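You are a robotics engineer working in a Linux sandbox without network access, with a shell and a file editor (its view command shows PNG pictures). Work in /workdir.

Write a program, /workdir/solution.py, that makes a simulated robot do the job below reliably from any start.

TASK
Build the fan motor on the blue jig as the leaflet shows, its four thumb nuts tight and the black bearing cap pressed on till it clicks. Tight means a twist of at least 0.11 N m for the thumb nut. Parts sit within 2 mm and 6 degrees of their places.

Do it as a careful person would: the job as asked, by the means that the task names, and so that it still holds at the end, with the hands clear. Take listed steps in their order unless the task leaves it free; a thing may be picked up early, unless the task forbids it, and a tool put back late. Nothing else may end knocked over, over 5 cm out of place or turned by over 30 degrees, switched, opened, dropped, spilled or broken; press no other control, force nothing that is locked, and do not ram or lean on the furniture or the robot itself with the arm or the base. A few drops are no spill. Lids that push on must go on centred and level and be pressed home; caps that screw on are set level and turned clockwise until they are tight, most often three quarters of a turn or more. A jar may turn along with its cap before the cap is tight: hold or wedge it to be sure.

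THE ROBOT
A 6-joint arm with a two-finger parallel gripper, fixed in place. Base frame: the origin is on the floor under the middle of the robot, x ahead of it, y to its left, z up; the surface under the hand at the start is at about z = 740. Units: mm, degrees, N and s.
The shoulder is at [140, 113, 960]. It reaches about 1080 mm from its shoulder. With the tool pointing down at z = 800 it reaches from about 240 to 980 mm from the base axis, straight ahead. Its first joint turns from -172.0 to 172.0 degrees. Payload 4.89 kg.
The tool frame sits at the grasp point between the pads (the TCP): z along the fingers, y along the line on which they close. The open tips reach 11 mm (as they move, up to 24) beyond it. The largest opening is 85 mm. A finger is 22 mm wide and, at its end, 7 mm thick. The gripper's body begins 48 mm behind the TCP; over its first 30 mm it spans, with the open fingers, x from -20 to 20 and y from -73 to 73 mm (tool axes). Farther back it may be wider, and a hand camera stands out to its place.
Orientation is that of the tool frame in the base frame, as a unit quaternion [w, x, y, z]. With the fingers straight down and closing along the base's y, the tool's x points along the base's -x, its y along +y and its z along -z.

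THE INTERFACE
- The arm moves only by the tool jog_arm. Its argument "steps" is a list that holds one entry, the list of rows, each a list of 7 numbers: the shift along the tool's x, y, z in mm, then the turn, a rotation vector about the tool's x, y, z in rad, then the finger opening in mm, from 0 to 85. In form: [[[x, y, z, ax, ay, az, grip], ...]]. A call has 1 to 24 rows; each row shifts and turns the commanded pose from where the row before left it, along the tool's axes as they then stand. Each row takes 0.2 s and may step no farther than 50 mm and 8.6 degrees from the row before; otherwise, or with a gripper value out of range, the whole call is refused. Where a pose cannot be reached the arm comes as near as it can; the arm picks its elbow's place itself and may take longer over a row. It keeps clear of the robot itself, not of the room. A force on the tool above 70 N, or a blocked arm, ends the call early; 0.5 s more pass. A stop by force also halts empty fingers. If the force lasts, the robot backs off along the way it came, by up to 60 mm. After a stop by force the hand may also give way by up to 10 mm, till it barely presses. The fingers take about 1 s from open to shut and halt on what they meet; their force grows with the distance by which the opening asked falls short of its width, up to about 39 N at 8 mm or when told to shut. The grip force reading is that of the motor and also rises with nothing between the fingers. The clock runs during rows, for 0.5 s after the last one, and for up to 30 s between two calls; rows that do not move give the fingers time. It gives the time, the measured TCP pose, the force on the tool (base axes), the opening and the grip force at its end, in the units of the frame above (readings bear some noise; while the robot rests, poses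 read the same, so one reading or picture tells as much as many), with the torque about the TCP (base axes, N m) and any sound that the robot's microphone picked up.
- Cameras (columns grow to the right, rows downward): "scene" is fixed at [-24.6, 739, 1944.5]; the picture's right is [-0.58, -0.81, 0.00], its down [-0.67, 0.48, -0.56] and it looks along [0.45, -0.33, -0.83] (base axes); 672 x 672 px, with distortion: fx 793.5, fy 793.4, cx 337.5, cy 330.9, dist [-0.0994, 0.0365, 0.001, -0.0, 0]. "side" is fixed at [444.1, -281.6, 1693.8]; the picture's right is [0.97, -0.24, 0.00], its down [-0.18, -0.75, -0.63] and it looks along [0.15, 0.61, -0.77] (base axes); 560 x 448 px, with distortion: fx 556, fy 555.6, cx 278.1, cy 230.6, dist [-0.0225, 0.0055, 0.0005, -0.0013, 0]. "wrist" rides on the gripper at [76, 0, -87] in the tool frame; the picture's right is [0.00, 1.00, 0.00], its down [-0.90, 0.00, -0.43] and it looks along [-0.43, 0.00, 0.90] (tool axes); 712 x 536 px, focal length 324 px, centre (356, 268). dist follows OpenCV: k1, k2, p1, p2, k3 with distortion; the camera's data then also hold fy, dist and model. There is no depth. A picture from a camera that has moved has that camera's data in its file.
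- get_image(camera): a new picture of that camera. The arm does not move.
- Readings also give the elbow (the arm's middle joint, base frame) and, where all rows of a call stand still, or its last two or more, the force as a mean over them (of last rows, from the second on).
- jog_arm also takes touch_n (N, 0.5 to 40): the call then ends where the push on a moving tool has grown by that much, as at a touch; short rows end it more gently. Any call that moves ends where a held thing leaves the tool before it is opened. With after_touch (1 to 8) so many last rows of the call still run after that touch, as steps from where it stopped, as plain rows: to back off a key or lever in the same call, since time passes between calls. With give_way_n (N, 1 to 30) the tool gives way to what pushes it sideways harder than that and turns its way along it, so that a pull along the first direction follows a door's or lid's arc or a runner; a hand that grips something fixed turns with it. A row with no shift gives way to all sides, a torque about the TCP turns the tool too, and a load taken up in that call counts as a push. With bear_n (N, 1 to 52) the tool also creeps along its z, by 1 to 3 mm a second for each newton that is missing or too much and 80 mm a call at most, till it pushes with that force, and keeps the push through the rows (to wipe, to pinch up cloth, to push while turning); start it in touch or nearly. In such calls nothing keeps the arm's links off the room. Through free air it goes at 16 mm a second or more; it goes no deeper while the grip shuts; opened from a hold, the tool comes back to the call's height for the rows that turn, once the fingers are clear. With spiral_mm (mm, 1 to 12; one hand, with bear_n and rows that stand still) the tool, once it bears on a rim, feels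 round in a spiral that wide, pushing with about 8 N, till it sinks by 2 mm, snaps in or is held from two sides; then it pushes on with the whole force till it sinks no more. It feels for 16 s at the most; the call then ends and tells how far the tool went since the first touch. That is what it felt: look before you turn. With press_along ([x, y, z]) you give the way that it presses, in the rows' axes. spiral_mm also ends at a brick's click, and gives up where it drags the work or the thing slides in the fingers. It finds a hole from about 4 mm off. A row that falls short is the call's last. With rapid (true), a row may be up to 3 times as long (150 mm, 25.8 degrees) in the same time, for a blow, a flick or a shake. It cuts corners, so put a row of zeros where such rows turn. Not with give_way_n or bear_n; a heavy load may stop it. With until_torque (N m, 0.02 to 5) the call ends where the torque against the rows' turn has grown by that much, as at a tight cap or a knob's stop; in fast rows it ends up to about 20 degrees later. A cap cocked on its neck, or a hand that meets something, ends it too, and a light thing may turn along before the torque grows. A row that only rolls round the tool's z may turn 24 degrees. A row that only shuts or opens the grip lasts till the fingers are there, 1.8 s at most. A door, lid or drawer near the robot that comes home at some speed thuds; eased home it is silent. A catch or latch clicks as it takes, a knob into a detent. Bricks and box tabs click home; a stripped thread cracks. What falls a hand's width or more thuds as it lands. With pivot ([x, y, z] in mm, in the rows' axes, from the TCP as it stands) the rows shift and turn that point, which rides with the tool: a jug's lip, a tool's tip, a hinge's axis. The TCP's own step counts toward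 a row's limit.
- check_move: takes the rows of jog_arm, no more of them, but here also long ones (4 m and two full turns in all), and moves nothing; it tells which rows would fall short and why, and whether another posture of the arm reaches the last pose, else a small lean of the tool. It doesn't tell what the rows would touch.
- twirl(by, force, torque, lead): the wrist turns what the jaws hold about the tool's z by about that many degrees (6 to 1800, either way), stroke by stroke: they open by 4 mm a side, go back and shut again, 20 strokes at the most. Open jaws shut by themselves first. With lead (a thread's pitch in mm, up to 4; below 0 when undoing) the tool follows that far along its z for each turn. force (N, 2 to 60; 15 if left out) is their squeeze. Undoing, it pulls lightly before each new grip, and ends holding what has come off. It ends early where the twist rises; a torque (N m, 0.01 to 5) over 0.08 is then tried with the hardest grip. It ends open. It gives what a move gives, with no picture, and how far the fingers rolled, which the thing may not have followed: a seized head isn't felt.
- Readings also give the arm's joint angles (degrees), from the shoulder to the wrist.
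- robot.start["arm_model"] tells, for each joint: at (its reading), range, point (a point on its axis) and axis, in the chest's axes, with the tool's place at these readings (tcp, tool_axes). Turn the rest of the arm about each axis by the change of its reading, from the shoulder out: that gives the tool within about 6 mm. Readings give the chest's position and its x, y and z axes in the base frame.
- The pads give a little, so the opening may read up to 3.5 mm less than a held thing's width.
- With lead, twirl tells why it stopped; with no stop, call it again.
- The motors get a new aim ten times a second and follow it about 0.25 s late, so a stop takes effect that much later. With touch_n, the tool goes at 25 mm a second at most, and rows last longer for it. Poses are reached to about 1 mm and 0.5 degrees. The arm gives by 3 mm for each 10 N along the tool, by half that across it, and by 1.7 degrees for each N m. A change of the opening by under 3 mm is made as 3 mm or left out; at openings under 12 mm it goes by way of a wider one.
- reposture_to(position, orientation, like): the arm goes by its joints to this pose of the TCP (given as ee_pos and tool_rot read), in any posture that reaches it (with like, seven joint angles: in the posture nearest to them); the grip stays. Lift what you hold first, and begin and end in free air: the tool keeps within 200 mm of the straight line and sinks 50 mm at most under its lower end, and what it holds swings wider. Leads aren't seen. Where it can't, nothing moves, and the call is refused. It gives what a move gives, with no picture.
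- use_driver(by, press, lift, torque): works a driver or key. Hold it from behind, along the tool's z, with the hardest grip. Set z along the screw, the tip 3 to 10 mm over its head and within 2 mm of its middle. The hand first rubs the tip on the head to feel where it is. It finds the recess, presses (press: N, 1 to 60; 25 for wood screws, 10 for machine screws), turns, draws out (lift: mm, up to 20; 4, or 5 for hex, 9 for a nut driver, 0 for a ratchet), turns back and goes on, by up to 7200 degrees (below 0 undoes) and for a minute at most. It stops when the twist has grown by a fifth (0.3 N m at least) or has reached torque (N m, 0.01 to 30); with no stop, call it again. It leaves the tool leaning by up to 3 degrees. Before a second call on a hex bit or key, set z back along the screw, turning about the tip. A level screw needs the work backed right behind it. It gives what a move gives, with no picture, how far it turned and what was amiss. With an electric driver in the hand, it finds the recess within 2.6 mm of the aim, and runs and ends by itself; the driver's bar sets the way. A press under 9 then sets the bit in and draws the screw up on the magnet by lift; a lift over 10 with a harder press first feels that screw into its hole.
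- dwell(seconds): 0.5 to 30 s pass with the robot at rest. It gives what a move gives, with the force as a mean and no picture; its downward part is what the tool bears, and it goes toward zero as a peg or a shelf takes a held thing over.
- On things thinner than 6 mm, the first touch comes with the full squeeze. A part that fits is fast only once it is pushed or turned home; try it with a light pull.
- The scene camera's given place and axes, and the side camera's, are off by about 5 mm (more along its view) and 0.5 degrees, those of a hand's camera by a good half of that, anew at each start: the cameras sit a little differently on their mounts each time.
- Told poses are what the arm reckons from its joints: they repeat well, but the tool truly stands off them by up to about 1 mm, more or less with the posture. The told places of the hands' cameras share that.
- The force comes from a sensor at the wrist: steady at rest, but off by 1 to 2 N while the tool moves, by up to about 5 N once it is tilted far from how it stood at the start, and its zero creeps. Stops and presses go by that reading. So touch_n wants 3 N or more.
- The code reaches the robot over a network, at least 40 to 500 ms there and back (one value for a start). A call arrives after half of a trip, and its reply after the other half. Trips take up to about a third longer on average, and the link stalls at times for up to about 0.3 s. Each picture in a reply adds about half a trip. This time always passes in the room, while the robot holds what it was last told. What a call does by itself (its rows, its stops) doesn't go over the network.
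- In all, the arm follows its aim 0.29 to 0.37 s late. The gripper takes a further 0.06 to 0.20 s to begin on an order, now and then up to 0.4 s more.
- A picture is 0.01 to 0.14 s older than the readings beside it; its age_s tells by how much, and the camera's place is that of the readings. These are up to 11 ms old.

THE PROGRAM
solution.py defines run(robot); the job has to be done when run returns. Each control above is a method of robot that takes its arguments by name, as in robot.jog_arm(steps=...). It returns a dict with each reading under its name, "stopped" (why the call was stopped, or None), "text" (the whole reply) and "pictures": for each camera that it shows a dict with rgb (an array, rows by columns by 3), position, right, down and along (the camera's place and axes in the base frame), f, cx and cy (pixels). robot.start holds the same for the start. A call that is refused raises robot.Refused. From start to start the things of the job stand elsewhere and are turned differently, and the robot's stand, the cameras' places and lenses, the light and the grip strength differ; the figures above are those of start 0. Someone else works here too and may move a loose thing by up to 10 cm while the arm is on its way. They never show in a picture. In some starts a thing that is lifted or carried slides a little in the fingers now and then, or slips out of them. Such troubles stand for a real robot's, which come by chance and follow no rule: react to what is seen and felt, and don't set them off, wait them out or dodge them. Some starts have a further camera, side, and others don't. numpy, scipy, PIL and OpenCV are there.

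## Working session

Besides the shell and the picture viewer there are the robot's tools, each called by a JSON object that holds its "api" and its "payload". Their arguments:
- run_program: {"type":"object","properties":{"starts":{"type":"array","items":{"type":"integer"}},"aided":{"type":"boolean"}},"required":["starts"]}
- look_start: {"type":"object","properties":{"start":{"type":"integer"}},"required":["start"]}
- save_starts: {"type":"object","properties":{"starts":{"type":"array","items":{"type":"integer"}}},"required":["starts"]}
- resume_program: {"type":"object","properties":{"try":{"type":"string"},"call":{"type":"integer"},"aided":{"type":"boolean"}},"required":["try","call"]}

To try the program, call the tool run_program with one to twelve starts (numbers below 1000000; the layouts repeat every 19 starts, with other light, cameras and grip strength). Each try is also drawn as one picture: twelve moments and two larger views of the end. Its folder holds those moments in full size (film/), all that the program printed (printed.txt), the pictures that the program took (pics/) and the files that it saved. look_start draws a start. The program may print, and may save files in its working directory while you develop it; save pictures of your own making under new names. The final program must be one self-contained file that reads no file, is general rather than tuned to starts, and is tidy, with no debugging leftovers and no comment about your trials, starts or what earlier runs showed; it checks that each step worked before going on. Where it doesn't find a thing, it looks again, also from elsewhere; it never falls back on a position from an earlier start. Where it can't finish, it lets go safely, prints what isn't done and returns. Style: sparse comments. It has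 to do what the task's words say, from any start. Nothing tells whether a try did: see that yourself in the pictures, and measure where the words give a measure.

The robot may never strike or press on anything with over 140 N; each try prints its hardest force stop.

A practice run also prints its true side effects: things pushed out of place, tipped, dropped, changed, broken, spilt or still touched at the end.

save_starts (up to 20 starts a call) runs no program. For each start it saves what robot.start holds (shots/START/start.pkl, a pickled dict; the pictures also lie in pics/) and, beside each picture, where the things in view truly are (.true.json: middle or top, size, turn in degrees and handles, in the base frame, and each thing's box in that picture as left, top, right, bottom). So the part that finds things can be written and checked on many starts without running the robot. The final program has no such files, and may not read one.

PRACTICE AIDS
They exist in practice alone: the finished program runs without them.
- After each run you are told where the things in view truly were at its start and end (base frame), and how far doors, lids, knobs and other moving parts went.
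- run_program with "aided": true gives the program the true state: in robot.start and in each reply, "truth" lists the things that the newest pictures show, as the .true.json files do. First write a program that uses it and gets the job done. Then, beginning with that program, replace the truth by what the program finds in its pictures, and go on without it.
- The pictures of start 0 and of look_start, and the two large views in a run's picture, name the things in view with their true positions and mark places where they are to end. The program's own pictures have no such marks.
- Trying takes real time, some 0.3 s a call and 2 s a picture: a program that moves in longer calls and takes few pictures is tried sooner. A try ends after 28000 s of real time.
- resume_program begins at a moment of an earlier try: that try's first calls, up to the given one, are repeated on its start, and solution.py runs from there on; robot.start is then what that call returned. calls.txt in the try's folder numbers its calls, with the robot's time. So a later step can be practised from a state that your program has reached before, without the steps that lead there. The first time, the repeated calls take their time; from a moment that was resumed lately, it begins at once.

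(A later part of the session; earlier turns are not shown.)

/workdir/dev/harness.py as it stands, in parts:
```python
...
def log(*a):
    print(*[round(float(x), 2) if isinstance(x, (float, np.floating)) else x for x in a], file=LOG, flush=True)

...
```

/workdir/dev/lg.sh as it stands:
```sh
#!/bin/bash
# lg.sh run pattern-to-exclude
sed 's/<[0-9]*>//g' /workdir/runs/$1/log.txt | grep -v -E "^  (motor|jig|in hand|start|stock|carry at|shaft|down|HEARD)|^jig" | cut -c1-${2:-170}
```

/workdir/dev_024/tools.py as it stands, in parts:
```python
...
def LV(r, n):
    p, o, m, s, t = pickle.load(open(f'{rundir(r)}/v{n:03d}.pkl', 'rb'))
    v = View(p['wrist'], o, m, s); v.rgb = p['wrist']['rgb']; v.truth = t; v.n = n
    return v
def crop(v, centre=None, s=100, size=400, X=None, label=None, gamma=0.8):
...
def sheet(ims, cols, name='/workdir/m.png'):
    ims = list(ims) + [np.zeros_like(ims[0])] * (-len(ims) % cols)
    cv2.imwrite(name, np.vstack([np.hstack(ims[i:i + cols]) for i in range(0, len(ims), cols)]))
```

{"api": "run_program", "payload": {"starts": [1,7,10,12], "aided": true}}

```text
start 1: the program ran to its end; ended at 930 s after 585 calls; force stops 0; side effects: none; picture: runs/028_start1/film.png
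truly, at the start (base frame, mm): motor jig middle [720.0, 265.0, 752.0], turned -90.0 degrees; rear end shield middle [630.0, 461.0, 776.0], turned -93.0 degrees; wound stator middle [738.0, 456.0, 762.0], turned -93.0 degrees; rotor middle [756.0, 20.0, 798.0], turned -90.0 degrees; spacer sleeve middle [756.0, 82.0, 749.0], turned -90.0 degrees; front end shield middle [743.0, 552.0, 754.0], turned -93.0 degrees; felt oil ring middle [614.0, 582.0, 750.0], turned -93.0 degrees; bronze bush middle [690.0, 82.0, 753.0], turned -90.0 degrees; felt oil ring middle [656.0, 532.0, 750.0], turned -93.0 degrees; bronze bush middle [690.0, 20.0, 753.0], turned -90.0 degrees; bearing cap middle [756.0, -42.0, 754.0], turned -90.0 degrees; thumb nut middle [624.0, 82.0, 751.0], turned -90.0 degrees; thumb nut middle [624.0, 20.0, 751.0], turned -90.0 degrees; thumb nut middle [624.0, -42.0, 751.0], turned -90.0 degrees; thumb nut middle [690.0, -42.0, 751.0], turned -90.0 degrees
truly, at the end (base frame, mm): motor jig middle [720.0, 265.0, 752.0], turned -90.0 degrees; rear end shield middle [720.0, 265.0, 790.0], turned -90.0 degrees; wound stator middle [720.0, 264.0, 790.0], turned -90.0 degrees; rotor middle [721.0, 265.0, 815.0], turned -90.0 degrees; spacer sleeve middle [720.0, 265.0, 806.0], turned -90.0 degrees; front end shield middle [720.0, 264.0, 810.0], turned -90.0 degrees; felt oil ring middle [721.0, 264.0, 821.0], turned -97.0 degrees; bronze bush middle [721.0, 264.0, 770.0], turned -91.0 degrees; felt oil ring middle [721.0, 264.0, 767.0], turned -91.0 degrees; bronze bush middle [721.0, 265.0, 824.0], turned -61.0 degrees; bearing cap middle [720.0, 264.0, 826.0], turned 23.0 degrees; thumb nut middle [743.0, 242.0, 826.0], turned 90.0 degrees; thumb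 nut middle [697.0, 288.0, 826.0], turned 178.0 degrees; thumb nut middle [697.0, 242.0, 826.0], turned -92.0 degrees; thumb nut middle [743.0, 288.0, 826.0], turned -92.0 degrees; motor leaflet middle [1020.0, 281.0, 873.0], turned -86.0 degrees
OK 14

start 7: the program ran to its end; ended at 1265 s after 748 calls; force stops 0; side effects: none; picture: runs/028_start7/film.png
truly, at the start (base frame, mm): motor jig middle [820.0, 215.0, 752.0], turned -90.0 degrees; rear end shield middle [739.0, 406.0, 776.0], turned -82.0 degrees; wound stator middle [846.0, 421.0, 762.0], turned -82.0 degrees; rotor middle [856.0, -30.0, 798.0], turned -90.0 degrees; spacer sleeve middle [856.0, 32.0, 749.0], turned -90.0 degrees; front end shield middle [833.0, 516.0, 754.0], turned -82.0 degrees; felt oil ring middle [701.0, 522.0, 750.0], turned -82.0 degrees; bronze bush middle [790.0, 32.0, 753.0], turned -90.0 degrees; felt oil ring middle [751.0, 481.0, 750.0], turned -82.0 degrees; bronze bush middle [790.0, -30.0, 753.0], turned -90.0 degrees; bearing cap middle [856.0, -92.0, 754.0], turned -90.0 degrees; thumb nut middle [724.0, 32.0, 751.0], turned -90.0 degrees; thumb nut middle [724.0, -30.0, 751.0], turned -90.0 degrees; thumb nut middle [724.0, -92.0, 751.0], turned -90.0 degrees; thumb nut middle [790.0, -92.0, 751.0], turned -90.0 degrees
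truly, at the end (base frame, mm): motor jig middle [820.0, 215.0, 752.0], turned -90.0 degrees; rear end shield middle [820.0, 215.0, 790.0], turned -90.0 degrees; wound stator middle [820.0, 214.0, 790.0], turned -90.0 degrees; rotor middle [820.0, 214.0, 815.0], turned -10.0 degrees; spacer sleeve middle [820.0, 213.0, 806.0], turned 105.0 degrees; front end shield middle [821.0, 214.0, 810.0], turned -90.0 degrees; felt oil ring middle [821.0, 214.0, 821.0], turned 139.0 degrees; bronze bush middle [821.0, 214.0, 770.0], turned -90.0 degrees; felt oil ring middle [820.0, 214.0, 767.0], turned -83.0 degrees; bronze bush middle [821.0, 214.0, 824.0], turned -90.0 degrees; bearing cap middle [821.0, 214.0, 826.0], turned 150.0 degrees; thumb nut middle [843.0, 192.0, 826.0], turned -58.0 degrees; thumb nut middle [797.0, 238.0, 826.0], turned 179.0 degrees; thumb nut middle [797.0, 192.0, 826.0], turned -75.0 degrees; thumb nut middle [843.0, 238.0, 826.0], turned -92.0 degrees; motor leaflet middle [1094.0, 244.0, 873.0], turned -88.0 degrees
OK 14

start 10: the program ran to its end; ended at 1056 s after 642 calls; force stops 0; side effects: none; picture: runs/028_start10/film.png
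truly, at the start (base frame, mm): motor jig middle [670.0, 315.0, 752.0], turned -90.0 degrees; rear end shield middle [591.0, 514.0, 776.0], turned -84.0 degrees; wound stator middle [699.0, 526.0, 762.0], turned -84.0 degrees; rotor middle [706.0, 70.0, 798.0], turned -90.0 degrees; spacer sleeve middle [706.0, 132.0, 749.0], turned -90.0 degrees; front end shield middle [689.0, 621.0, 754.0], turned -84.0 degrees; felt oil ring middle [557.0, 631.0, 750.0], turned -84.0 degrees; bronze bush middle [640.0, 132.0, 753.0], turned -90.0 degrees; felt oil ring middle [606.0, 588.0, 750.0], turned -84.0 degrees; bronze bush middle [640.0, 70.0, 753.0], turned -90.0 degrees; bearing cap middle [706.0, 8.0, 754.0], turned -90.0 degrees; thumb nut middle [574.0, 132.0, 751.0], turned -90.0 degrees; thumb nut middle [574.0, 70.0, 751.0], turned -90.0 degrees; thumb nut middle [574.0, 8.0, 751.0], turned -90.0 degrees; thumb nut middle [640.0, 8.0, 751.0], turned -90.0 degrees; rotor tray middle [640.0, 70.0, 751.0], turned -90.0 degrees
truly, at the end (base frame, mm): motor jig middle [670.0, 315.0, 752.0], turned -90.0 degrees; rear end shield middle [670.0, 315.0, 790.0], turned 180.0 degrees; wound stator middle [671.0, 315.0, 790.0], turned -90.0 degrees; rotor middle [671.0, 315.0, 815.0], turned -106.0 degrees; front end shield middle [671.0, 315.0, 810.0], turned -90.0 degrees; felt oil ring middle [603.0, 504.0, 750.0], turned -82.0 degrees; bronze bush middle [640.0, 70.0, 753.0], turned -90.0 degrees; bearing cap middle [706.0, 8.0, 754.0], turned -90.0 degrees; thumb nut middle [693.0, 292.0, 826.0], turned 87.0 degrees; thumb nut middle [647.0, 338.0, 826.0], turned 115.0 degrees; thumb nut middle [647.0, 292.0, 826.0], turned -71.0 degrees; thumb nut middle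 [693.0, 338.0, 826.0], turned -92.0 degrees; rotor tray middle [640.0, 70.0, 751.0], turned -90.0 degrees; motor leaflet middle [981.0, 308.0, 873.0], turned -87.0 degrees
FAIL 11 Trouble('the felt oil ring could not be stood up again')

start 12: the program ran to its end; ended at 1272 s after 631 calls; force stops 0; side effects: none; picture: runs/028_start12/film.png
truly, at the start (base frame, mm): motor jig middle [670.0, 265.0, 752.0], turned -90.0 degrees; rear end shield middle [569.0, 481.0, 776.0], turned -92.0 degrees; wound stator middle [677.0, 478.0, 762.0], turned -92.0 degrees; rotor middle [706.0, 20.0, 798.0], turned -90.0 degrees; spacer sleeve middle [706.0, 82.0, 749.0], turned -90.0 degrees; front end shield middle [680.0, 574.0, 754.0], turned -92.0 degrees; felt oil ring middle [551.0, 601.0, 750.0], turned -92.0 degrees; bronze bush middle [640.0, 82.0, 753.0], turned -90.0 degrees; felt oil ring middle [593.0, 552.0, 750.0], turned -92.0 degrees; bronze bush middle [640.0, 20.0, 753.0], turned -90.0 degrees; bearing cap middle [706.0, -42.0, 754.0], turned -90.0 degrees; thumb nut middle [574.0, 82.0, 751.0], turned -90.0 degrees; thumb nut middle [574.0, 20.0, 751.0], turned -90.0 degrees; thumb nut middle [574.0, -42.0, 751.0], turned -90.0 degrees; thumb nut middle [640.0, -42.0, 751.0], turned -90.0 degrees; rotor tray middle [640.0, 20.0, 751.0], turned -90.0 degrees
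truly, at the end (base frame, mm): motor jig middle [670.0, 265.0, 752.0], turned -90.0 degrees; rear end shield middle [670.0, 265.0, 790.0], turned 90.0 degrees; wound stator middle [670.0, 265.0, 790.0], turned -90.0 degrees; rotor middle [671.0, 265.0, 815.0], turned -125.0 degrees; front end shield middle [671.0, 265.0, 810.0], turned -90.0 degrees; felt oil ring middle [671.0, 265.0, 821.0], turned 171.0 degrees; bronze bush middle [671.0, 264.0, 770.0], turned -90.0 degrees; felt oil ring middle [670.0, 264.0, 767.0], turned -99.0 degrees; bearing cap middle [671.0, 265.0, 826.0], turned -150.0 degrees; thumb nut middle [693.0, 242.0, 826.0], turned 51.0 degrees; thumb nut middle [647.0, 288.0, 826.0], turned -20.0 degrees; thumb nut middle [647.0, 242.0, 826.0], turned -93.0 degrees; thumb nut middle [693.0, 288.0, 826.0], turned -93.0 degrees; motor leaflet middle [972.0, 246.0, 873.0], turned -91.0 degrees; rotor tray middle [640.0, 20.0, 751.0], turned -90.0 degrees; motor casting tray middle [625.0, 527.0, 746.0], turned -92.0 degrees
OK 14
```

```bash
cd /workdir; dev/lg.sh 028_start10 150 | awk '/--- step 11 /,0' | grep -v -E "^ *(File|raise|job|return|fitted|\^|~)" | head -70
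```

```text
--- step 11 call 416 t 629.6
  WILL DROP felt oil ring 0.44
felt oil ring above [556.58 631.43 744.28   0.  ] 0.99 [true [557.0, 631.0] foot -14.0 yaw -84.0 tilt 0]
  gripped 20.1 2.5 [-0.7   0.61 30.65] 0.63
  DROPPED [628.  432.3 806.6]
  go stop left the tool [-0.45 -0.19  0.66]
  LOST [628.  432.3 806.6]  [true [603.0, 504.0] foot -14.0 yaw -82.0 tilt 0]
  changes motor
  lies 1 0.4 [611.31 500.02 759.16] [0.58 0.68 0.45] [true [603.0, 504.0] foot -14.0 yaw -82.0 tilt 0]
  lies 1 0.4 [610.57 502.63 755.79] [0.59 0.67 0.45] [true [603.0, 504.0] foot -14.0 yaw -82.0 tilt 0]
  lies 1 0.54 [621.26 446.2  754.95] [-0.11  0.86  0.51] [true [603.0, 504.0] foot -14.0 yaw -82.0 tilt 0]
  lies 3 0.32 [615.41 450.57 764.95] [-0.11  0.99  0.04] [true [603.0, 504.0] foot -14.0 yaw -82.0 tilt 0]
  lies 1 0.58 [765.69  90.85 750.99] [ 0.93 -0.    0.36] [true [671.0, 315.0] foot 3.0 yaw -81.0 tilt 0]
  lies 3 0.49 [752.72 108.17 754.28] [0.99 0.   0.16] [true [671.0, 315.0] foot 3.0 yaw -81.0 tilt 0]
  grasp -3.18 [747.26 108.17 774.68] [ 0.02 15.    0.  ] 44 5.52 1.0
  gripped 0.37  19.2
  free place (np.float64(16.365382438541616), array([718.43, 122.98, 744.28]))
  set down [718.43 122.98 744.28] [90.    5.52  0.  ] [ 0.06  0.39 -3.86]  [true [671.0, 315.0] foot 3.0 yaw -81.0 tilt 0]
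  lies 3 0.45 [751.21 127.38 755.08] [ 0.93 -0.    0.38] [true [671.0, 315.0] foot 3.0 yaw -81.0 tilt 0]
  grasp -1.76 [742.15 127.4  770.77] [-0.14 30.    0.  ] 44 7.78 1.0
  gripped 0.63  19.6
  free place (np.float64(16.667160329373523), array([730.43, 134.98, 744.28]))
  set down [730.43 134.98 744.28] [-0.14  7.78  0.  ] [-0.02  0.16 -4.16]  [true [671.0, 315.0] foot 3.0 yaw -81.0 tilt 0]
  lies 3 0.48 [752.16 147.12 753.73] [ 0.95 -0.01  0.33] [true [671.0, 315.0] foot 3.0 yaw -81.0 tilt 0]
  grasp -5.94 [741.6  147.22 772.02] [-0.54 30.    0.  ] 36 10.97 1.0
  gripped 0.63  18.9
  free place (np.float64(16.616159257772583), array([730.43, 134.98, 744.28]))
  set down [730.43 134.98 744.28] [-0.54 10.97  0.  ] [ 0.17 -0.3  -4.11]  [true [671.0, 315.0] foot 3.0 yaw -81.0 tilt 0]
  lies 3 0.48 [752.   145.38 753.67] [ 0.94 -0.    0.33] [true [671.0, 315.0] foot 3.0 yaw -81.0 tilt 0]
  grasp -5.59 [741.44 145.41 771.96] [-0.21 30.    0.  ] 44 10.59 1.0
  gripped 0.21  18.9
  free place (np.float64(16.62318968322108), array([730.43, 134.98, 744.28]))
  set down [730.43 134.98 744.28] [-0.21 10.59  0.  ] [-0.24  0.25 -4.04]  [true [671.0, 315.0] foot 3.0 yaw -81.0 tilt 0]
  lies 3 0.47 [752.   142.55 753.82] [ 0.94 -0.01  0.33] [true [671.0, 315.0] foot 3.0 yaw -81.0 tilt 0]
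  grasp -4.66 [741.44 142.64 772.11] [-0.47 30.    0.  ] 44 10.67 1.0
  gripped 0.19  19.2
  free place (np.float64(16.659726973200712), array([730.43, 134.98, 744.28]))
  set down [730.43 134.98 744.28] [-0.47 10.67  0.  ] [-0.43 -0.01 -4.07]  [true [671.0, 315.0] foot 3.0 yaw -81.0 tilt 0]
  lies 3 0.47 [752.14 144.31 753.51] [0.95 0.01 0.32] [true [671.0, 315.0] foot 3.0 yaw -81.0 tilt 0]
  grasp -5.07 [741.58 144.16 771.8 ] [ 0.83 30.    0.  ] 44 11.2 1.0
  gripped 0.26  18.9
  free place (np.float64(16.639904907305223), array([730.43, 134.98, 744.28]))
  set down [730.43 134.98 744.28] [ 0.83 11.2   0.  ] [-0.26  0.36 -4.17]  [true [671.0, 315.0] foot 3.0 yaw -81.0 tilt 0]
  lies 3 0.47 [751.91 144.08 753.84] [0.95 0.   0.32] [true [671.0, 315.0] foot 3.0 yaw -81.0 tilt 0]
  grasp -4.95 [741.35 144.03 772.13] [ 0.3 30.   0. ] 44 11.35 1.0
  gripped 0.23  18.9
  free place (np.float64(16.652902698679988), array([730.43, 134.98, 744.28]))
  set down [730.43 134.98 744.28] [ 0.3  11.35  0.  ] [ 0.28  0.39 -3.98]  [true [671.0, 315.0] foot 3.0 yaw -81.0 tilt 0]
  lies 3 0.47 [751.94 140.6  753.85] [0.95 0.   0.32] [true [671.0, 315.0] foot 3.0 yaw -81.0 tilt 0]
  grasp -4.37 [744.84 140.59 774.14] [ 0.07 30.    0.  ] 44 11.12 1.0
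  gripped 0.58  19.6
  free place (np.float64(16.69340213540812), array([730.43, 134.98, 744.28]))
  set down [730.43 134.98 744.28] [ 0.07 11.12  0.  ] [ 0.05 -0.26 -4.24]  [true [671.0, 315.0] foot 3.0 yaw -81.0 tilt 0]
  lies 3 0.47 [751.93 143.78 753.77] [0.94 0.01 0.33] [true [671.0, 315.0] foot 3.0 yaw -81.0 tilt 0]
  grasp -4.94 [741.37 143.71 772.06] [ 0.38 30.    0.  ] 44 10.74 1.0
  gripped 0.38  18.9
  free place (np.float64(16.64988188033909), array([730.43, 134.98, 744.28]))
  set down [730.43 134.98 744.28] [ 0.38 10.74  0.  ] [ 0.02 -0.01 -3.94]  [true [671.0, 315.0] foot 3.0 yaw -81.0 tilt 0]
  lies 3 0.47 [752.02 139.34 753.78] [ 0.95 -0.01  0.32] [true [671.0, 315.0] foot 3.0 yaw -81.0 tilt 0]
  grasp -4.38 [744.92 139.38 774.07] [-0.37 30.    0.  ] 44 11.29 1.0
  gripped 0.43  19.6
  free place (np.float64(16.697212065467685), array([730.43, 134.98, 744.28]))
  set down [730.43 134.98 744.28] [-0.37 11.29  0.  ] [-0.08  0.58 -3.62]  [true [671.0, 315.0] foot 3.0 yaw -81.0 tilt 0]
  lies 3 0.48 [752.01 148.28 754.19] [0.95 0.01 0.32] [true [671.0, 315.0] foot 3.0 yaw -81.0 tilt 0]
  grasp -5.38 [741.45 148.16 772.48] [ 0.68 30.    0.  ] 36 11.21 1.0
  gripped 0.52  19.2
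  free place (np.float64(16.610192737993913), array([730.43, 134.98, 744.28]))
  set down [730.43 134.98 744.28] [ 0.68 11.21  0.  ] [ 0.35  0.64 -4.14]  [true [671.0, 315.0] foot 3.0 yaw -81.0 tilt 0]
  lies 3 0.48 [751.86 146.74 754.28] [0.95 0.   0.33] [true [671.0, 315.0] foot 3.0 yaw -81.0 tilt 0]
  grasp -5.37 [741.3  146.7  772.57] [ 0.22 30.    0.  ] 36 10.96 1.0
```

```bash
cd /workdir; cat > dev/s6.py <<'E'
import glob,re,collections
import numpy as np
T=collections.defaultdict(list);F=collections.defaultdict(list)
names=['rear','felt','bush','stator','rotor','sleeve','front','nut','nut','nut','nut','felt','bush','cap']
for d in sorted(glob.glob('runs/02[568]_start*')):
    st=0
    for l in open(d+'/log.txt'):
        m=re.search(r'--- step (\d+)',l)
        if m: st=int(m.group(1))
        m=re.search(r'lies (\d) (\S+) \[([^\]]*)\].*true \[(\S+), (\S+)\]',l)
        if m:
            xy=np.array(m.group(3).split(),float)[:2]; t=np.array([m.group(4),m.group(5)],float)
            (T if np.linalg.norm(xy-t)<6 else F)[names[st],m.group(1)].append(float(m.group(2)))
for k in sorted(set(T)|set(F)): print(k,'T',sorted(T[k])[:12],len(T[k]),'| F',sorted(F[k])[::-1][:8],len(F[k]))
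E
python3 dev/s6.py; grep -n -E "lies|changes" runs/028_start10/log.txt | awk -F: '$1>0' | grep -B3 -A3 "765.69" | cut -c1-100
```

```text
('bush', '1') T [0.58, 0.66, 0.88, 0.93, 0.96, 0.97] 6 | F [] 0
('bush', '3') T [0.43, 0.43, 0.51, 0.53, 0.79, 0.83, 0.83, 0.84, 0.84, 0.84] 10 | F [-0.44] 1
('cap', '1') T [0.6, 0.67, 0.71, 0.84, 0.91, 0.92] 6 | F [] 0
('cap', '3') T [0.5, 0.56, 0.56, 0.58, 0.63, 0.67, 0.68, 0.69, 0.69, 0.7, 0.72, 0.76] 15 | F [] 0
('felt', '1') T [0.95, 0.96, 1.0, 1.06, 1.1] 5 | F [0.58, 0.54, 0.4, 0.4] 4
('felt', '3') T [0.99, 1.0, 1.01, 1.01, 1.03, 1.06] 6 | F [0.49, 0.48, 0.48, 0.48, 0.48, 0.48, 0.47, 0.47] 15
('nut', '1') T [0.58, 0.66, 0.76, 0.86, 0.87, 0.88, 0.89, 0.91, 0.91, 0.91, 0.92, 0.93] 16 | F [] 0
('nut', '3') T [0.51, 0.55, 0.56, 0.62, 0.74, 0.75, 0.76, 0.8, 0.81, 0.81, 0.81, 0.82] 34 | F [0.1] 1
('rear', '1') T [0.69, 0.7, 0.72, 0.75, 0.8, 0.82, 0.86, 0.92] 8 | F [] 0
('rear', '3') T [0.75, 0.75, 0.75, 0.76, 0.76, 0.77, 0.77, 0.79, 0.8, 0.8, 0.82, 0.82] 15 | F [] 0
('rotor', '1') T [0.27, 0.3, 0.64, 0.74, 0.75, 0.76, 0.77, 0.8, 0.81, 0.83] 10 | F [0.5, 0.48, 0.39, 0.38, 0.37, 0.37, 0.37, 0.37] 46
('rotor', '3') T [0.68, 0.7, 0.71, 0.71, 0.73, 0.75, 0.76, 0.76, 0.79] 9 | F [0.38] 1
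('sleeve', '1') T [0.72] 1 | F [0.65, 0.64, 0.64, 0.63, 0.62, 0.38, 0.23, 0.2] 15
('sleeve', '3') T [0.6, 0.67, 0.94, 0.95, 0.95, 0.97, 0.98] 7 | F [0.35, 0.33, 0.3, 0.3, 0.2] 5
262:  lies 1 0.4 [610.57 502.63 755.79] [0.59 0.67 0.45] [true [603.0, 504.0] foot -14.0 yaw -82.0 t
263:  lies 1 0.54 [621.26 446.2  754.95] [-0.11  0.86  0.51] [true [603.0, 504.0] foot -14.0 yaw -82
264:<434><436><438>  lies 3 0.32 [615.41 450.57 764.95] [-0.11  0.99  0.04] [true [603.0, 504.0] foo
265:  lies 1 0.58 [765.69  90.85 750.99] [ 0.93 -0.    0.36] [true [671.0, 315.0] foot 3.0 yaw -81.0
266:<440><442><444>  lies 3 0.49 [752.72 108.17 754.28] [0.99 0.   0.16] [true [671.0, 315.0] foot 3
273:<456><458><460>  lies 3 0.45 [751.21 127.38 755.08] [ 0.93 -0.    0.38] [true [671.0, 315.0] foo
280:<472><474><476>  lies 3 0.48 [752.16 147.12 753.73] [ 0.95 -0.01  0.33] [true [671.0, 315.0] foo
```

```bash
cd /workdir; sed -n 258,262p runs/028_start10/log.txt | cut -c1-80; cat > dev/s5.py <<'E'
exec(open('/workdir/dev/tools.py').read())
r='028s10'
a=LV(r,432)
sheet([cv2.resize(a.rgb[:,:,::-1],(450,450)),crop(a,[603,504,750],s=50,size=450),crop(LV(r,440),[752,108,754],s=70,size=450)],3)
E
python3 dev/s5.py
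```

```text
<428>  in hand -9.25 0.01 0.0 [true [603.0, 504.0] foot -14.0 yaw -82.0 tilt 0]
  LOST [628.  432.3 806.6]  [true [603.0, 504.0] foot -14.0 yaw -82.0 tilt 0]
<432>  changes motor
  lies 1 0.4 [611.31 500.02 759.16] [0.58 0.68 0.45] [true [603.0, 504.0] foot -
  lies 1 0.4 [610.57 502.63 755.79] [0.59 0.67 0.45] [true [603.0, 504.0] foot -
```

View /workdir/m.png

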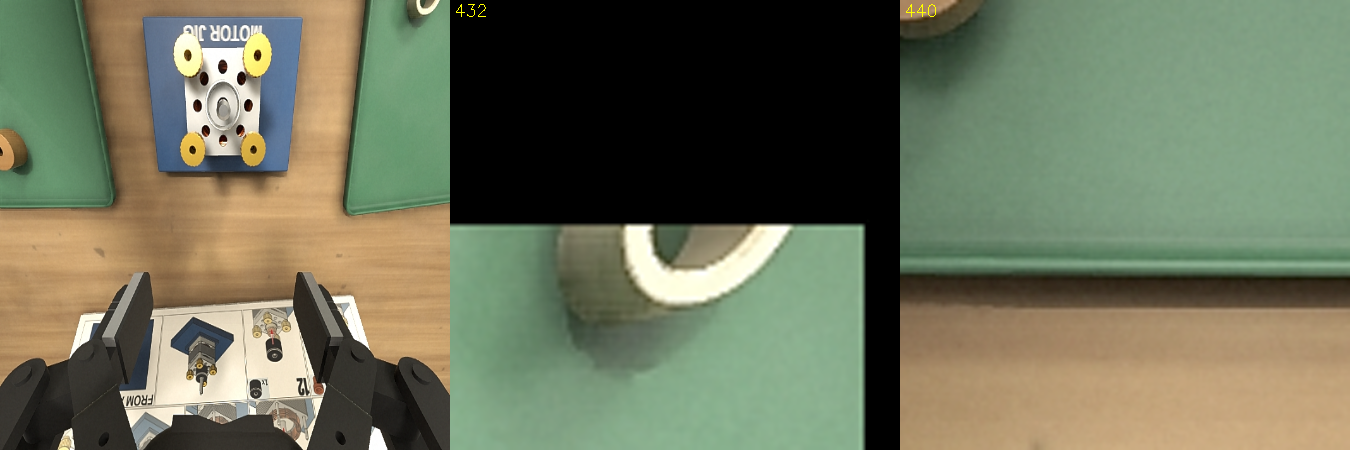

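```bash
cd /workdir; for s in 7 12; do echo == $s; dev/lg.sh 028_start$s 125 | grep -E "step|DROP|LOST|lies 3|grasp|seated|spiral|pushed|stop|stand" | sed 's/  */ /g' | grep -v WILL; done
```

```text
== 7
--- step 0 call 18 t 34.0
 DROPPED [820.6 215.5 808.7]
 go stop left the tool [1.56 0.56 5.79]
 LOST [820.6 215.5 808.7] [true [808.0, 244.0] foot 6.1 yaw -106.0 tilt 1]
 seated [-2. -2.5 -1.5] 0.13 0 [true [807.0, 247.0] foot 7.1 yaw -103.0 tilt 0]
 lies 3 0.79 [805.97 247.03 796.74] [0. 0. 1.] [true [807.0, 247.0] foot 7.1 yaw -103.0 tilt 0]
 grasp 10.44 [805.95 247.02 786.01] [-12.25 -0. -0.11] 80 0.05 0.0
 set down [747.42 407.4 743.23] [-12.25 0.05 0. ] [0.43 0.32 1.19] stopped in row 1: the force on the tool [true [749
 lies 3 0.82 [747.93 407.4 776.89] [ 0. -0. 1.] [true [749.0, 407.0] foot -12.9 yaw -103.0 tilt 0]
 pushed [ 0.4 -0.2 0.58] [ 0.4 -0.7 -0.1]
 seated [-0.5 0.5 1.5] 0.89 3 [true [820.0, 215.0] foot 1.1 yaw -91.0 tilt 0]
--- step 1 call 90 t 149.3
 seated [ 0. -1. 0.] 0.95 3 [true [820.0, 214.0] foot 4.1 yaw -83.0 tilt 0]
--- step 2 call 113 t 179.3
 seated [ 0. 0. -1.5] 0.79 3 [true [820.0, 215.0] foot 4.1 yaw -90.0 tilt 0]
--- step 3 call 137 t 208.8
 pushed [ 0.86 0.04 31.62] [ 1.4 -0.9 -2.7]
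 spiral [ 1.86 -0.76 -1.38] [ 0.4 0. -2.4] stopped in row 3: it sank and 
 seated [ 0. -0.5 -0.5] 0.71 3 [true [820.0, 214.0] foot 15.1 yaw -91.0 tilt 0]
--- step 4 call 163 t 248.7
 DROPPED [837.5 90.1 871.2]
 go stop left the tool [-0.07 -0.34 -0.11]
 LOST [837.5 90.1 871.2] [true [743.0, 84.0] foot -15.9 yaw -2.0 tilt 90]
 lies 3 0.76 [742.48 85. 758.98] [ 0.05 1. -0.04] [true [743.0, 84.0] foot -15.9 yaw -2.0 tilt 90]
 grasp 7.46 [743.91 115.65 775.51] [-92.67 15. 0. ] 29.5 -77.33 0.0
 stand rotor 1.27 [ 0.1 -0.6 0.6] [true [820.0, 214.0] foot 3.1 yaw -11.0 tilt 2]
 seated [ 0. -1. -0.5] 0.64 3 [true [820.0, 214.0] foot 3.1 yaw -11.0 tilt 2]
--- step 5 call 205 t 346.9
 lies 3 0.3 [800.18 214.06 793.72] [ 0.98 -0. 0.22] [true [853.0, -7.0] foot -14.9 yaw -78.0 tilt 90]
 lies 3 0.3 [798.29 214.65 806.79] [1. 0. 0.07] [true [853.0, -7.0] foot -14.9 yaw -78.0 tilt 90]
 lies 3 0.35 [840.79 214.44 800.35] [0.97 0.03 0.25] [true [853.0, -7.0] foot -14.9 yaw -78.0 tilt 90]
 lies 3 0.33 [839.81 213.8 804.91] [ 0.97 -0.03 0.26] [true [853.0, -7.0] foot -14.9 yaw -78.0 tilt 90]
 lies 3 0.2 [833.35 230.3 816.7 ] [0.86 0.5 0.03] [true [853.0, -7.0] foot -14.9 yaw -78.0 tilt 90]
 lies 3 0.6 [851.96 -6.05 750.26] [-0.98 -0.21 0. ] [true [853.0, -7.0] foot -14.9 yaw -78.0 tilt 90]
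 grasp -12.81 [850.52 0.8 768.6 ] [-77.94 -0. -0.08] 32 0 1.5
 set down [855.38 23.42 743.23] [90. -0. 0.] [-0.24 0.43 1.56] stopped in row 1: the force on the tool [true [856.0, 25
 lies 3 0.67 [854.43 26.12 751.28] [ 1. -0. 0.04] [true [856.0, 26.0] foot -15.9 yaw 90.0 tilt 90]
 grasp 0.49 [847.24 26.13 771.73] [-0.06 30. 0. ] 37 -60 0.0
 set down [675.38 131.42 739.23] [ 90. -60. -0.] [0.22 0.8 0.15] stopped in row 1: the force on the tool [true [676.0, 13
 lies 3 0.95 [673.27 134.43 744.95] [-0.01 0.01 1. ] [true [674.0, 134.0] foot -16.9 yaw 105.0 tilt 180]
 seated [-0.5 -1. 1. ] 0.69 3 [true [820.0, 213.0] foot 43.1 yaw 105.0 tilt 180]
--- step 6 call 328 t 618.7
 set down [807.58 491.54 743.23] [7.94 6. 0. ] [-0.16 0.14 0.06] stopped in row 1: the force on the tool [true [808.0,
 seated [ 0.5 0.5 -0.5] 0.76 3 [true [820.0, 214.0] foot 43.1 yaw -90.0 tilt 0]
--- step 7 call 367 t 674.4
 DROPPED [760.8 103.9 805.8]
 go stop left the tool [-0.13 0.02 0.47]
 LOST [760.8 103.9 805.8] [true [746.0, 114.0] foot -16.9 yaw 104.0 tilt 180]
 lies 3 0.83 [745.6 114.66 746.35] [ 0. -0.01 -1. ] [true [746.0, 114.0] foot -16.9 yaw 104.0 tilt 180]
 grasp -9.84 [744.44 110.74 767.43] [75. 30. -0.28] 40.5 -59.72 1.0
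 set down [675.38 131.22 739.23] [ 90. -59.72 0. ] [ 0.09 -0.31 0.24] stopped in row 1: the force on the tool [true [
 lies 3 0.51 [676.69 134.06 748.52] [-0.02 -1. 0.02] [true [678.0, 134.0] foot -20.9 yaw 179.0 tilt 90]
 grasp 4.16 [676.52 123.25 767.25] [89.13 30. 0. ] 40.5 -58.85 0.0
 set down [675.38 143.22 739.23] [-90. -58.85 0. ] [-0.12 -0.29 0.11] stopped in row 1: the force on the tool [true [
 lies 3 0.81 [675.46 142.86 745.84] [0.01 0.01 1. ] [true [676.0, 142.0] foot -16.9 yaw 34.0 tilt 0]
 seated [0. 0.5 0.5] 0.77 3 [true [843.0, 192.0] foot 62.1 yaw -58.0 tilt 0]
--- step 8 call 449 t 815.0
 DROPPED [773.8 98.1 805.8]
 go stop left the tool [-0.01 0.04 0.78]
 LOST [773.8 98.1 805.8] [true [749.0, 29.0] foot -12.9 yaw -89.0 tilt 0]
 lies 3 0.84 [747.93 29.9 749.85] [-0. 0. 1.] [true [749.0, 29.0] foot -12.9 yaw -89.0 tilt 0]
 seated [0. 1. 0.] 0.83 3 [true [797.0, 238.0] foot 62.1 yaw 179.0 tilt 0]
--- step 9 call 496 t 880.9
 seated [ 0. 0.5 -0.5] 0.77 3 [true [843.0, 238.0] foot 62.1 yaw -93.0 tilt 0]
--- step 10 call 521 t 915.3
 seated [-1. 0. 0.] 0.8 3 [true [797.0, 192.0] foot 62.1 yaw -75.0 tilt 0]
--- step 11 call 546 t 948.0
 lies 3 0.34 [674.65 555.37 755.86] [-0.14 0.98 0.14] [true [740.0, 430.0] foot -12.9 yaw -82.0 tilt 0]
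 DROPPED [810.2 236.8 908.9]
 go stop left the tool [-8.9 23.44 -0.48]
 LOST [810.2 236.8 908.9] thud [true [820.0, 214.0] foot 4.1 yaw -83.0 tilt 0]
 seated [-2. 2. -1.5] 0.35 3 [true [820.0, 214.0] foot 4.1 yaw -83.0 tilt 0]
 lies 3 1.01 [788.37 319.51 745.91] [0. 0. 1.] [true [789.0, 319.0] foot -16.9 yaw 74.0 tilt 180]
 go stop stopped in row 2: the held thing left the tool; the commanded pose is [-0.4 -0.09 -4.17]
 seated [-0.5 -0.5 0. ] 0.68 3 [true [820.0, 214.0] foot 58.1 yaw 138.0 tilt 180]
--- step 12 call 617 t 1051.4
 DROPPED [800.5 66. 811.3]
 go stop left the tool [ -3.55 -24.42 0.14]
 LOST [800.5 66. 811.3] [true [794.0, 1.0] foot -12.9 yaw -90.0 tilt 0]
 lies 3 0.84 [793.38 2.01 751.25] [-0.01 0.01 1. ] [true [794.0, 1.0] foot -12.9 yaw -90.0 tilt 0]
 seated [ 0.5 -0.5 0. ] 0.5 3 [true [820.0, 214.0] foot 58.1 yaw -90.0 tilt 0]
--- step 13 call 663 t 1116.8
 DROPPED [840.4 38.1 804.2]
 go stop left the tool [ 6.35 -52.23 -0.36]
 LOST [840.4 38.1 804.2] [true [799.0, -23.0] foot -12.9 yaw -123.0 tilt 180]
 lies 3 0.85 [798.42 -22.85 753.76] [-0. 0. -1.] [true [799.0, -23.0] foot -12.9 yaw -123.0 tilt 180]
 grasp -3.54 [788.73 -22.93 770.54] [ 0. 30. 0.24] 54 -59.83 1.0
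 set down [735.34 35.34 743.23] [-90. -59.83 0. ] [-0.21 0. 0.24] stopped in row 1: the force on the tool [true [
 lies 3 0.56 [736.18 34.85 759.49] [ 0.02 1. -0.04] [true [737.0, 35.0] foot -18.9 yaw 179.0 tilt 90]
 grasp 7.26 [736.35 43.53 774.51] [-91.15 30. 0. ] 54 -60 0.0
 set down [747.34 47.34 743.23] [-90. -60. 0.] [-0.19 0.09 0.27] stopped in row 1: the force on the tool [true [748.0,
 lies 3 0.7 [746.8 47.8 753.87] [-0. 0. 1.] [true [748.0, 47.0] foot -12.9 yaw -142.0 tilt 0]
 pushed [ 0.78 -0.74 1.58] [0.3 0.5 0.7]
 seated [ 0.5 -0.5 0.5] 0.54 3 [true [821.0, 214.0] foot 58.1 yaw 150.0 tilt 0]
--- step 14 call 746 t 1262.4
== 12
--- step 0 call 18 t 38.9
 DROPPED [617.5 380.2 807.4]
 go stop left the tool [1.41 1.34 5.81]
 LOST [617.5 380.2 807.4] [true [597.0, 409.0] foot -7.3 yaw -107.0 tilt 2]
 lies 3 0.77 [595.22 401.12 781.52] [-0.01 -0.3 0.95] [true [596.0, 401.0] foot -17.3 yaw -98.0 tilt 18]
 grasp 10.01 [595.35 404.86 771.44] [82.48 15. 2.05] 80 -2.37 0.0
 set down [573.17 481.69 743.61] [-90. -2.37 0. ] [0.33 0.12 1.51] stopped in row 1: the force on the tool [true [574
 lies 3 0.82 [572.73 481.51 776.75] [-0. 0.01 1. ] [true [574.0, 481.0] foot -13.3 yaw 90.0 tilt 0]
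 seated [-0.5 -0.5 1.5] 0.89 3 [true [670.0, 265.0] foot 0.7 yaw 90.0 tilt 0]
--- step 1 call 81 t 173.9
 seated [ 0.5 -0.5 0.5] 0.95 3 [true [670.0, 264.0] foot 3.7 yaw -98.0 tilt 0]
--- step 2 call 104 t 213.0
 seated [-0.5 -0.5 -1. ] 0.81 3 [true [670.0, 264.0] foot 3.7 yaw -90.0 tilt 0]
--- step 3 call 128 t 251.4
 seated [ 1.5 0. -1. ] 0.71 3 [true [671.0, 265.0] foot 14.7 yaw -90.0 tilt 0]
--- step 4 call 152 t 293.4
 DROPPED [688.8 141.5 871.8]
 go stop left the tool [ 0.62 0.14 -0.09]
 LOST [688.8 141.5 871.8] [true [612.0, 120.0] foot -20.3 yaw 13.0 tilt 90]
 lies 3 0.38 [827.07 100.76 751.47] [ 0.15 0.98 -0.14] [true [612.0, 120.0] foot -20.3 yaw 13.0 tilt 90]
 lies 3 0.7 [612.22 121.16 759.39] [-0.22 0.97 -0.05] [true [612.0, 120.0] foot -20.3 yaw 13.0 tilt 90]
 grasp 8.02 [604.41 155.34 773.83] [-77.14 30. 0. ] 29.5 -62.91 0.0
 stand rotor 1.09 [-0.3 1.5 3.3] [true [671.0, 266.0] foot 2.7 yaw -125.0 tilt 3]
 seated [0. 2. 0.] 0.56 3 [true [671.0, 265.0] foot 2.7 yaw -125.0 tilt 2]
--- step 5 call 201 t 440.5
 lies 3 0.98 [738.02 118.73 749.22] [-0.02 -0.01 1. ] [true [739.0, 118.0] foot -13.3 yaw -67.0 tilt 0]
 grasp 5.29 [737.69 114.73 770.33] [90. -0. -0.9] 29 -0.34 0.0
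 gripped 3.97 stopped in row 1: the force on 14.8
 set down [728.68 97.57 743.61] [-90. -0.34 0. ] [-0.79 0.32 0.02] stopped in row 1: the force on the tool [true [
 lies 3 0.97 [727.54 97.91 749.46] [-0.01 -0.01 1. ] [true [728.0, 97.0] foot -13.3 yaw 110.0 tilt 0]
 seated [0. 1. 0.5] 0.69 3 [true [671.0, 265.0] foot 42.7 yaw 109.0 tilt 0]
--- step 6 call 259 t 566.7
 seated [ 0.5 -0.5 -0.5] 0.75 3 [true [670.0, 265.0] foot 42.7 yaw -90.0 tilt 0]
--- step 7 call 283 t 609.3
 DROPPED [611.2 155.2 805.5]
 go stop left the tool [-0.27 0.34 -0.53]
 LOST [611.2 155.2 805.5] [true [599.0, 92.0] foot -13.3 yaw 110.0 tilt 180]
 lies 3 0.86 [598.75 92.8 750.43] [-0. 0. -1.] [true [599.0, 92.0] foot -13.3 yaw 110.0 tilt 180]
 grasp -9.56 [591.5 90.84 771.44] [15. 30. 0.05] 40.5 -59.87 1.0
 set down [548.9 253.45 739.61] [-90. -59.87 0. ] [0.56 0.71 0. ] stopped in row 1: the force on the tool [true [550
 lies 3 0.62 [546.98 243.58 748.32] [-0.03 0.77 0.63] [true [548.0, 243.0] foot -23.3 yaw -23.0 tilt 53]
 grasp 7.49 [546.75 248.8 767.81] [-87.47 15. 0. ] 40.5 -35.83 0.0
 set down [548.9 241.45 739.61] [ 90. -35.83 0. ] [-0. 0.54 0.19] stopped in row 1: the force on the tool [true [
 lies 3 0.85 [548.54 241.97 747.07] [0. 0. 1.] [true [549.0, 242.0] foot -17.3 yaw 142.0 tilt 0]
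 seated [ 0. 0. -1.] 0.72 3 [true [693.0, 242.0] foot 61.7 yaw 51.0 tilt 0]
--- step 8 call 365 t 775.6
 DROPPED [623.9 148.9 807.1]
 go stop left the tool [-0.08 0. 0.68]
 LOST [623.9 148.9 807.1] [true [619.0, 112.0] foot -16.3 yaw -178.0 tilt 90]
 lies 3 0.55 [618.44 112.91 752.01] [ 0.04 -1. 0.03] [true [619.0, 112.0] foot -16.3 yaw -178.0 tilt 90]
 grasp 4.2 [618.82 102.11 770.73] [92.01 30. 0. ] 40.5 -58.03 0.0
 set down [549.14 193.34 739.61] [-90. -58.03 0. ] [ 0.24 0.42 -0.18] stopped in row 1: the force on the tool [true [
 lies 3 0.84 [549.26 192.89 746.54] [0. 0.01 1. ] [true [550.0, 193.0] foot -17.3 yaw 71.0 tilt 0]
 seated [-0.5 0. 0. ] 0.82 3 [true [647.0, 288.0] foot 61.7 yaw -20.0 tilt 0]
--- step 9 call 430 t 902.8
 seated [0. 0. 0.] 0.75 3 [true [693.0, 288.0] foot 61.7 yaw -93.0 tilt 0]
--- step 10 call 455 t 946.1
 seated [-0.5 0. -0.5] 0.76 3 [true [647.0, 242.0] foot 61.7 yaw -93.0 tilt 0]
--- step 11 call 480 t 988.8
 DROPPED [661.4 288. 909.8]
 go stop left the tool [-8.37 23.98 -0.52]
 LOST [661.4 288. 909.8] thud [true [670.0, 264.0] foot 3.7 yaw -99.0 tilt 0]
 seated [-2. -0.5 -2. ] 0.37 3 [true [670.0, 264.0] foot 3.7 yaw -99.0 tilt 0]
 lies 3 1.0 [642.2 362.16 746.48] [-0.01 -0. 1. ] [true [643.0, 362.0] foot -17.3 yaw 97.0 tilt 180]
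 seated [0. 0.5 0.5] 0.68 3 [true [670.0, 265.0] foot 57.7 yaw 171.0 tilt 180]
--- step 12 call 535 t 1091.8
 DROPPED [655.1 141.1 811. ]
 go stop left the tool [ 0.64 -0.04 0.07]
 LOST [655.1 141.1 811. ] [true [648.0, 88.0] foot -13.3 yaw -90.0 tilt 0]
 lies 3 0.83 [647.67 88.17 751.85] [-0. 0. 1.] [true [648.0, 88.0] foot -13.3 yaw -90.0 tilt 0]
 seated [ 0.5 0. -0.5] 0.55 3 [true [671.0, 265.0] foot 57.7 yaw -91.0 tilt 0]
--- step 13 call 581 t 1176.3
 DROPPED [693.4 62.7 804.7]
 go stop left the tool [ 9.24 -78.41 -0.25]
 LOST [693.4 62.7 804.7] [true [703.0, -19.0] foot -13.3 yaw -90.0 tilt 0]
 lies 3 0.67 [702.31 -18.65 754.1 ] [0.02 0.01 1. ] [true [703.0, -19.0] foot -13.3 yaw -90.0 tilt 0]
 seated [1. 0. 0.] 0.53 3 [true [671.0, 265.0] foot 57.7 yaw -150.0 tilt 0]
--- step 14 call 629 t 1268.2
```

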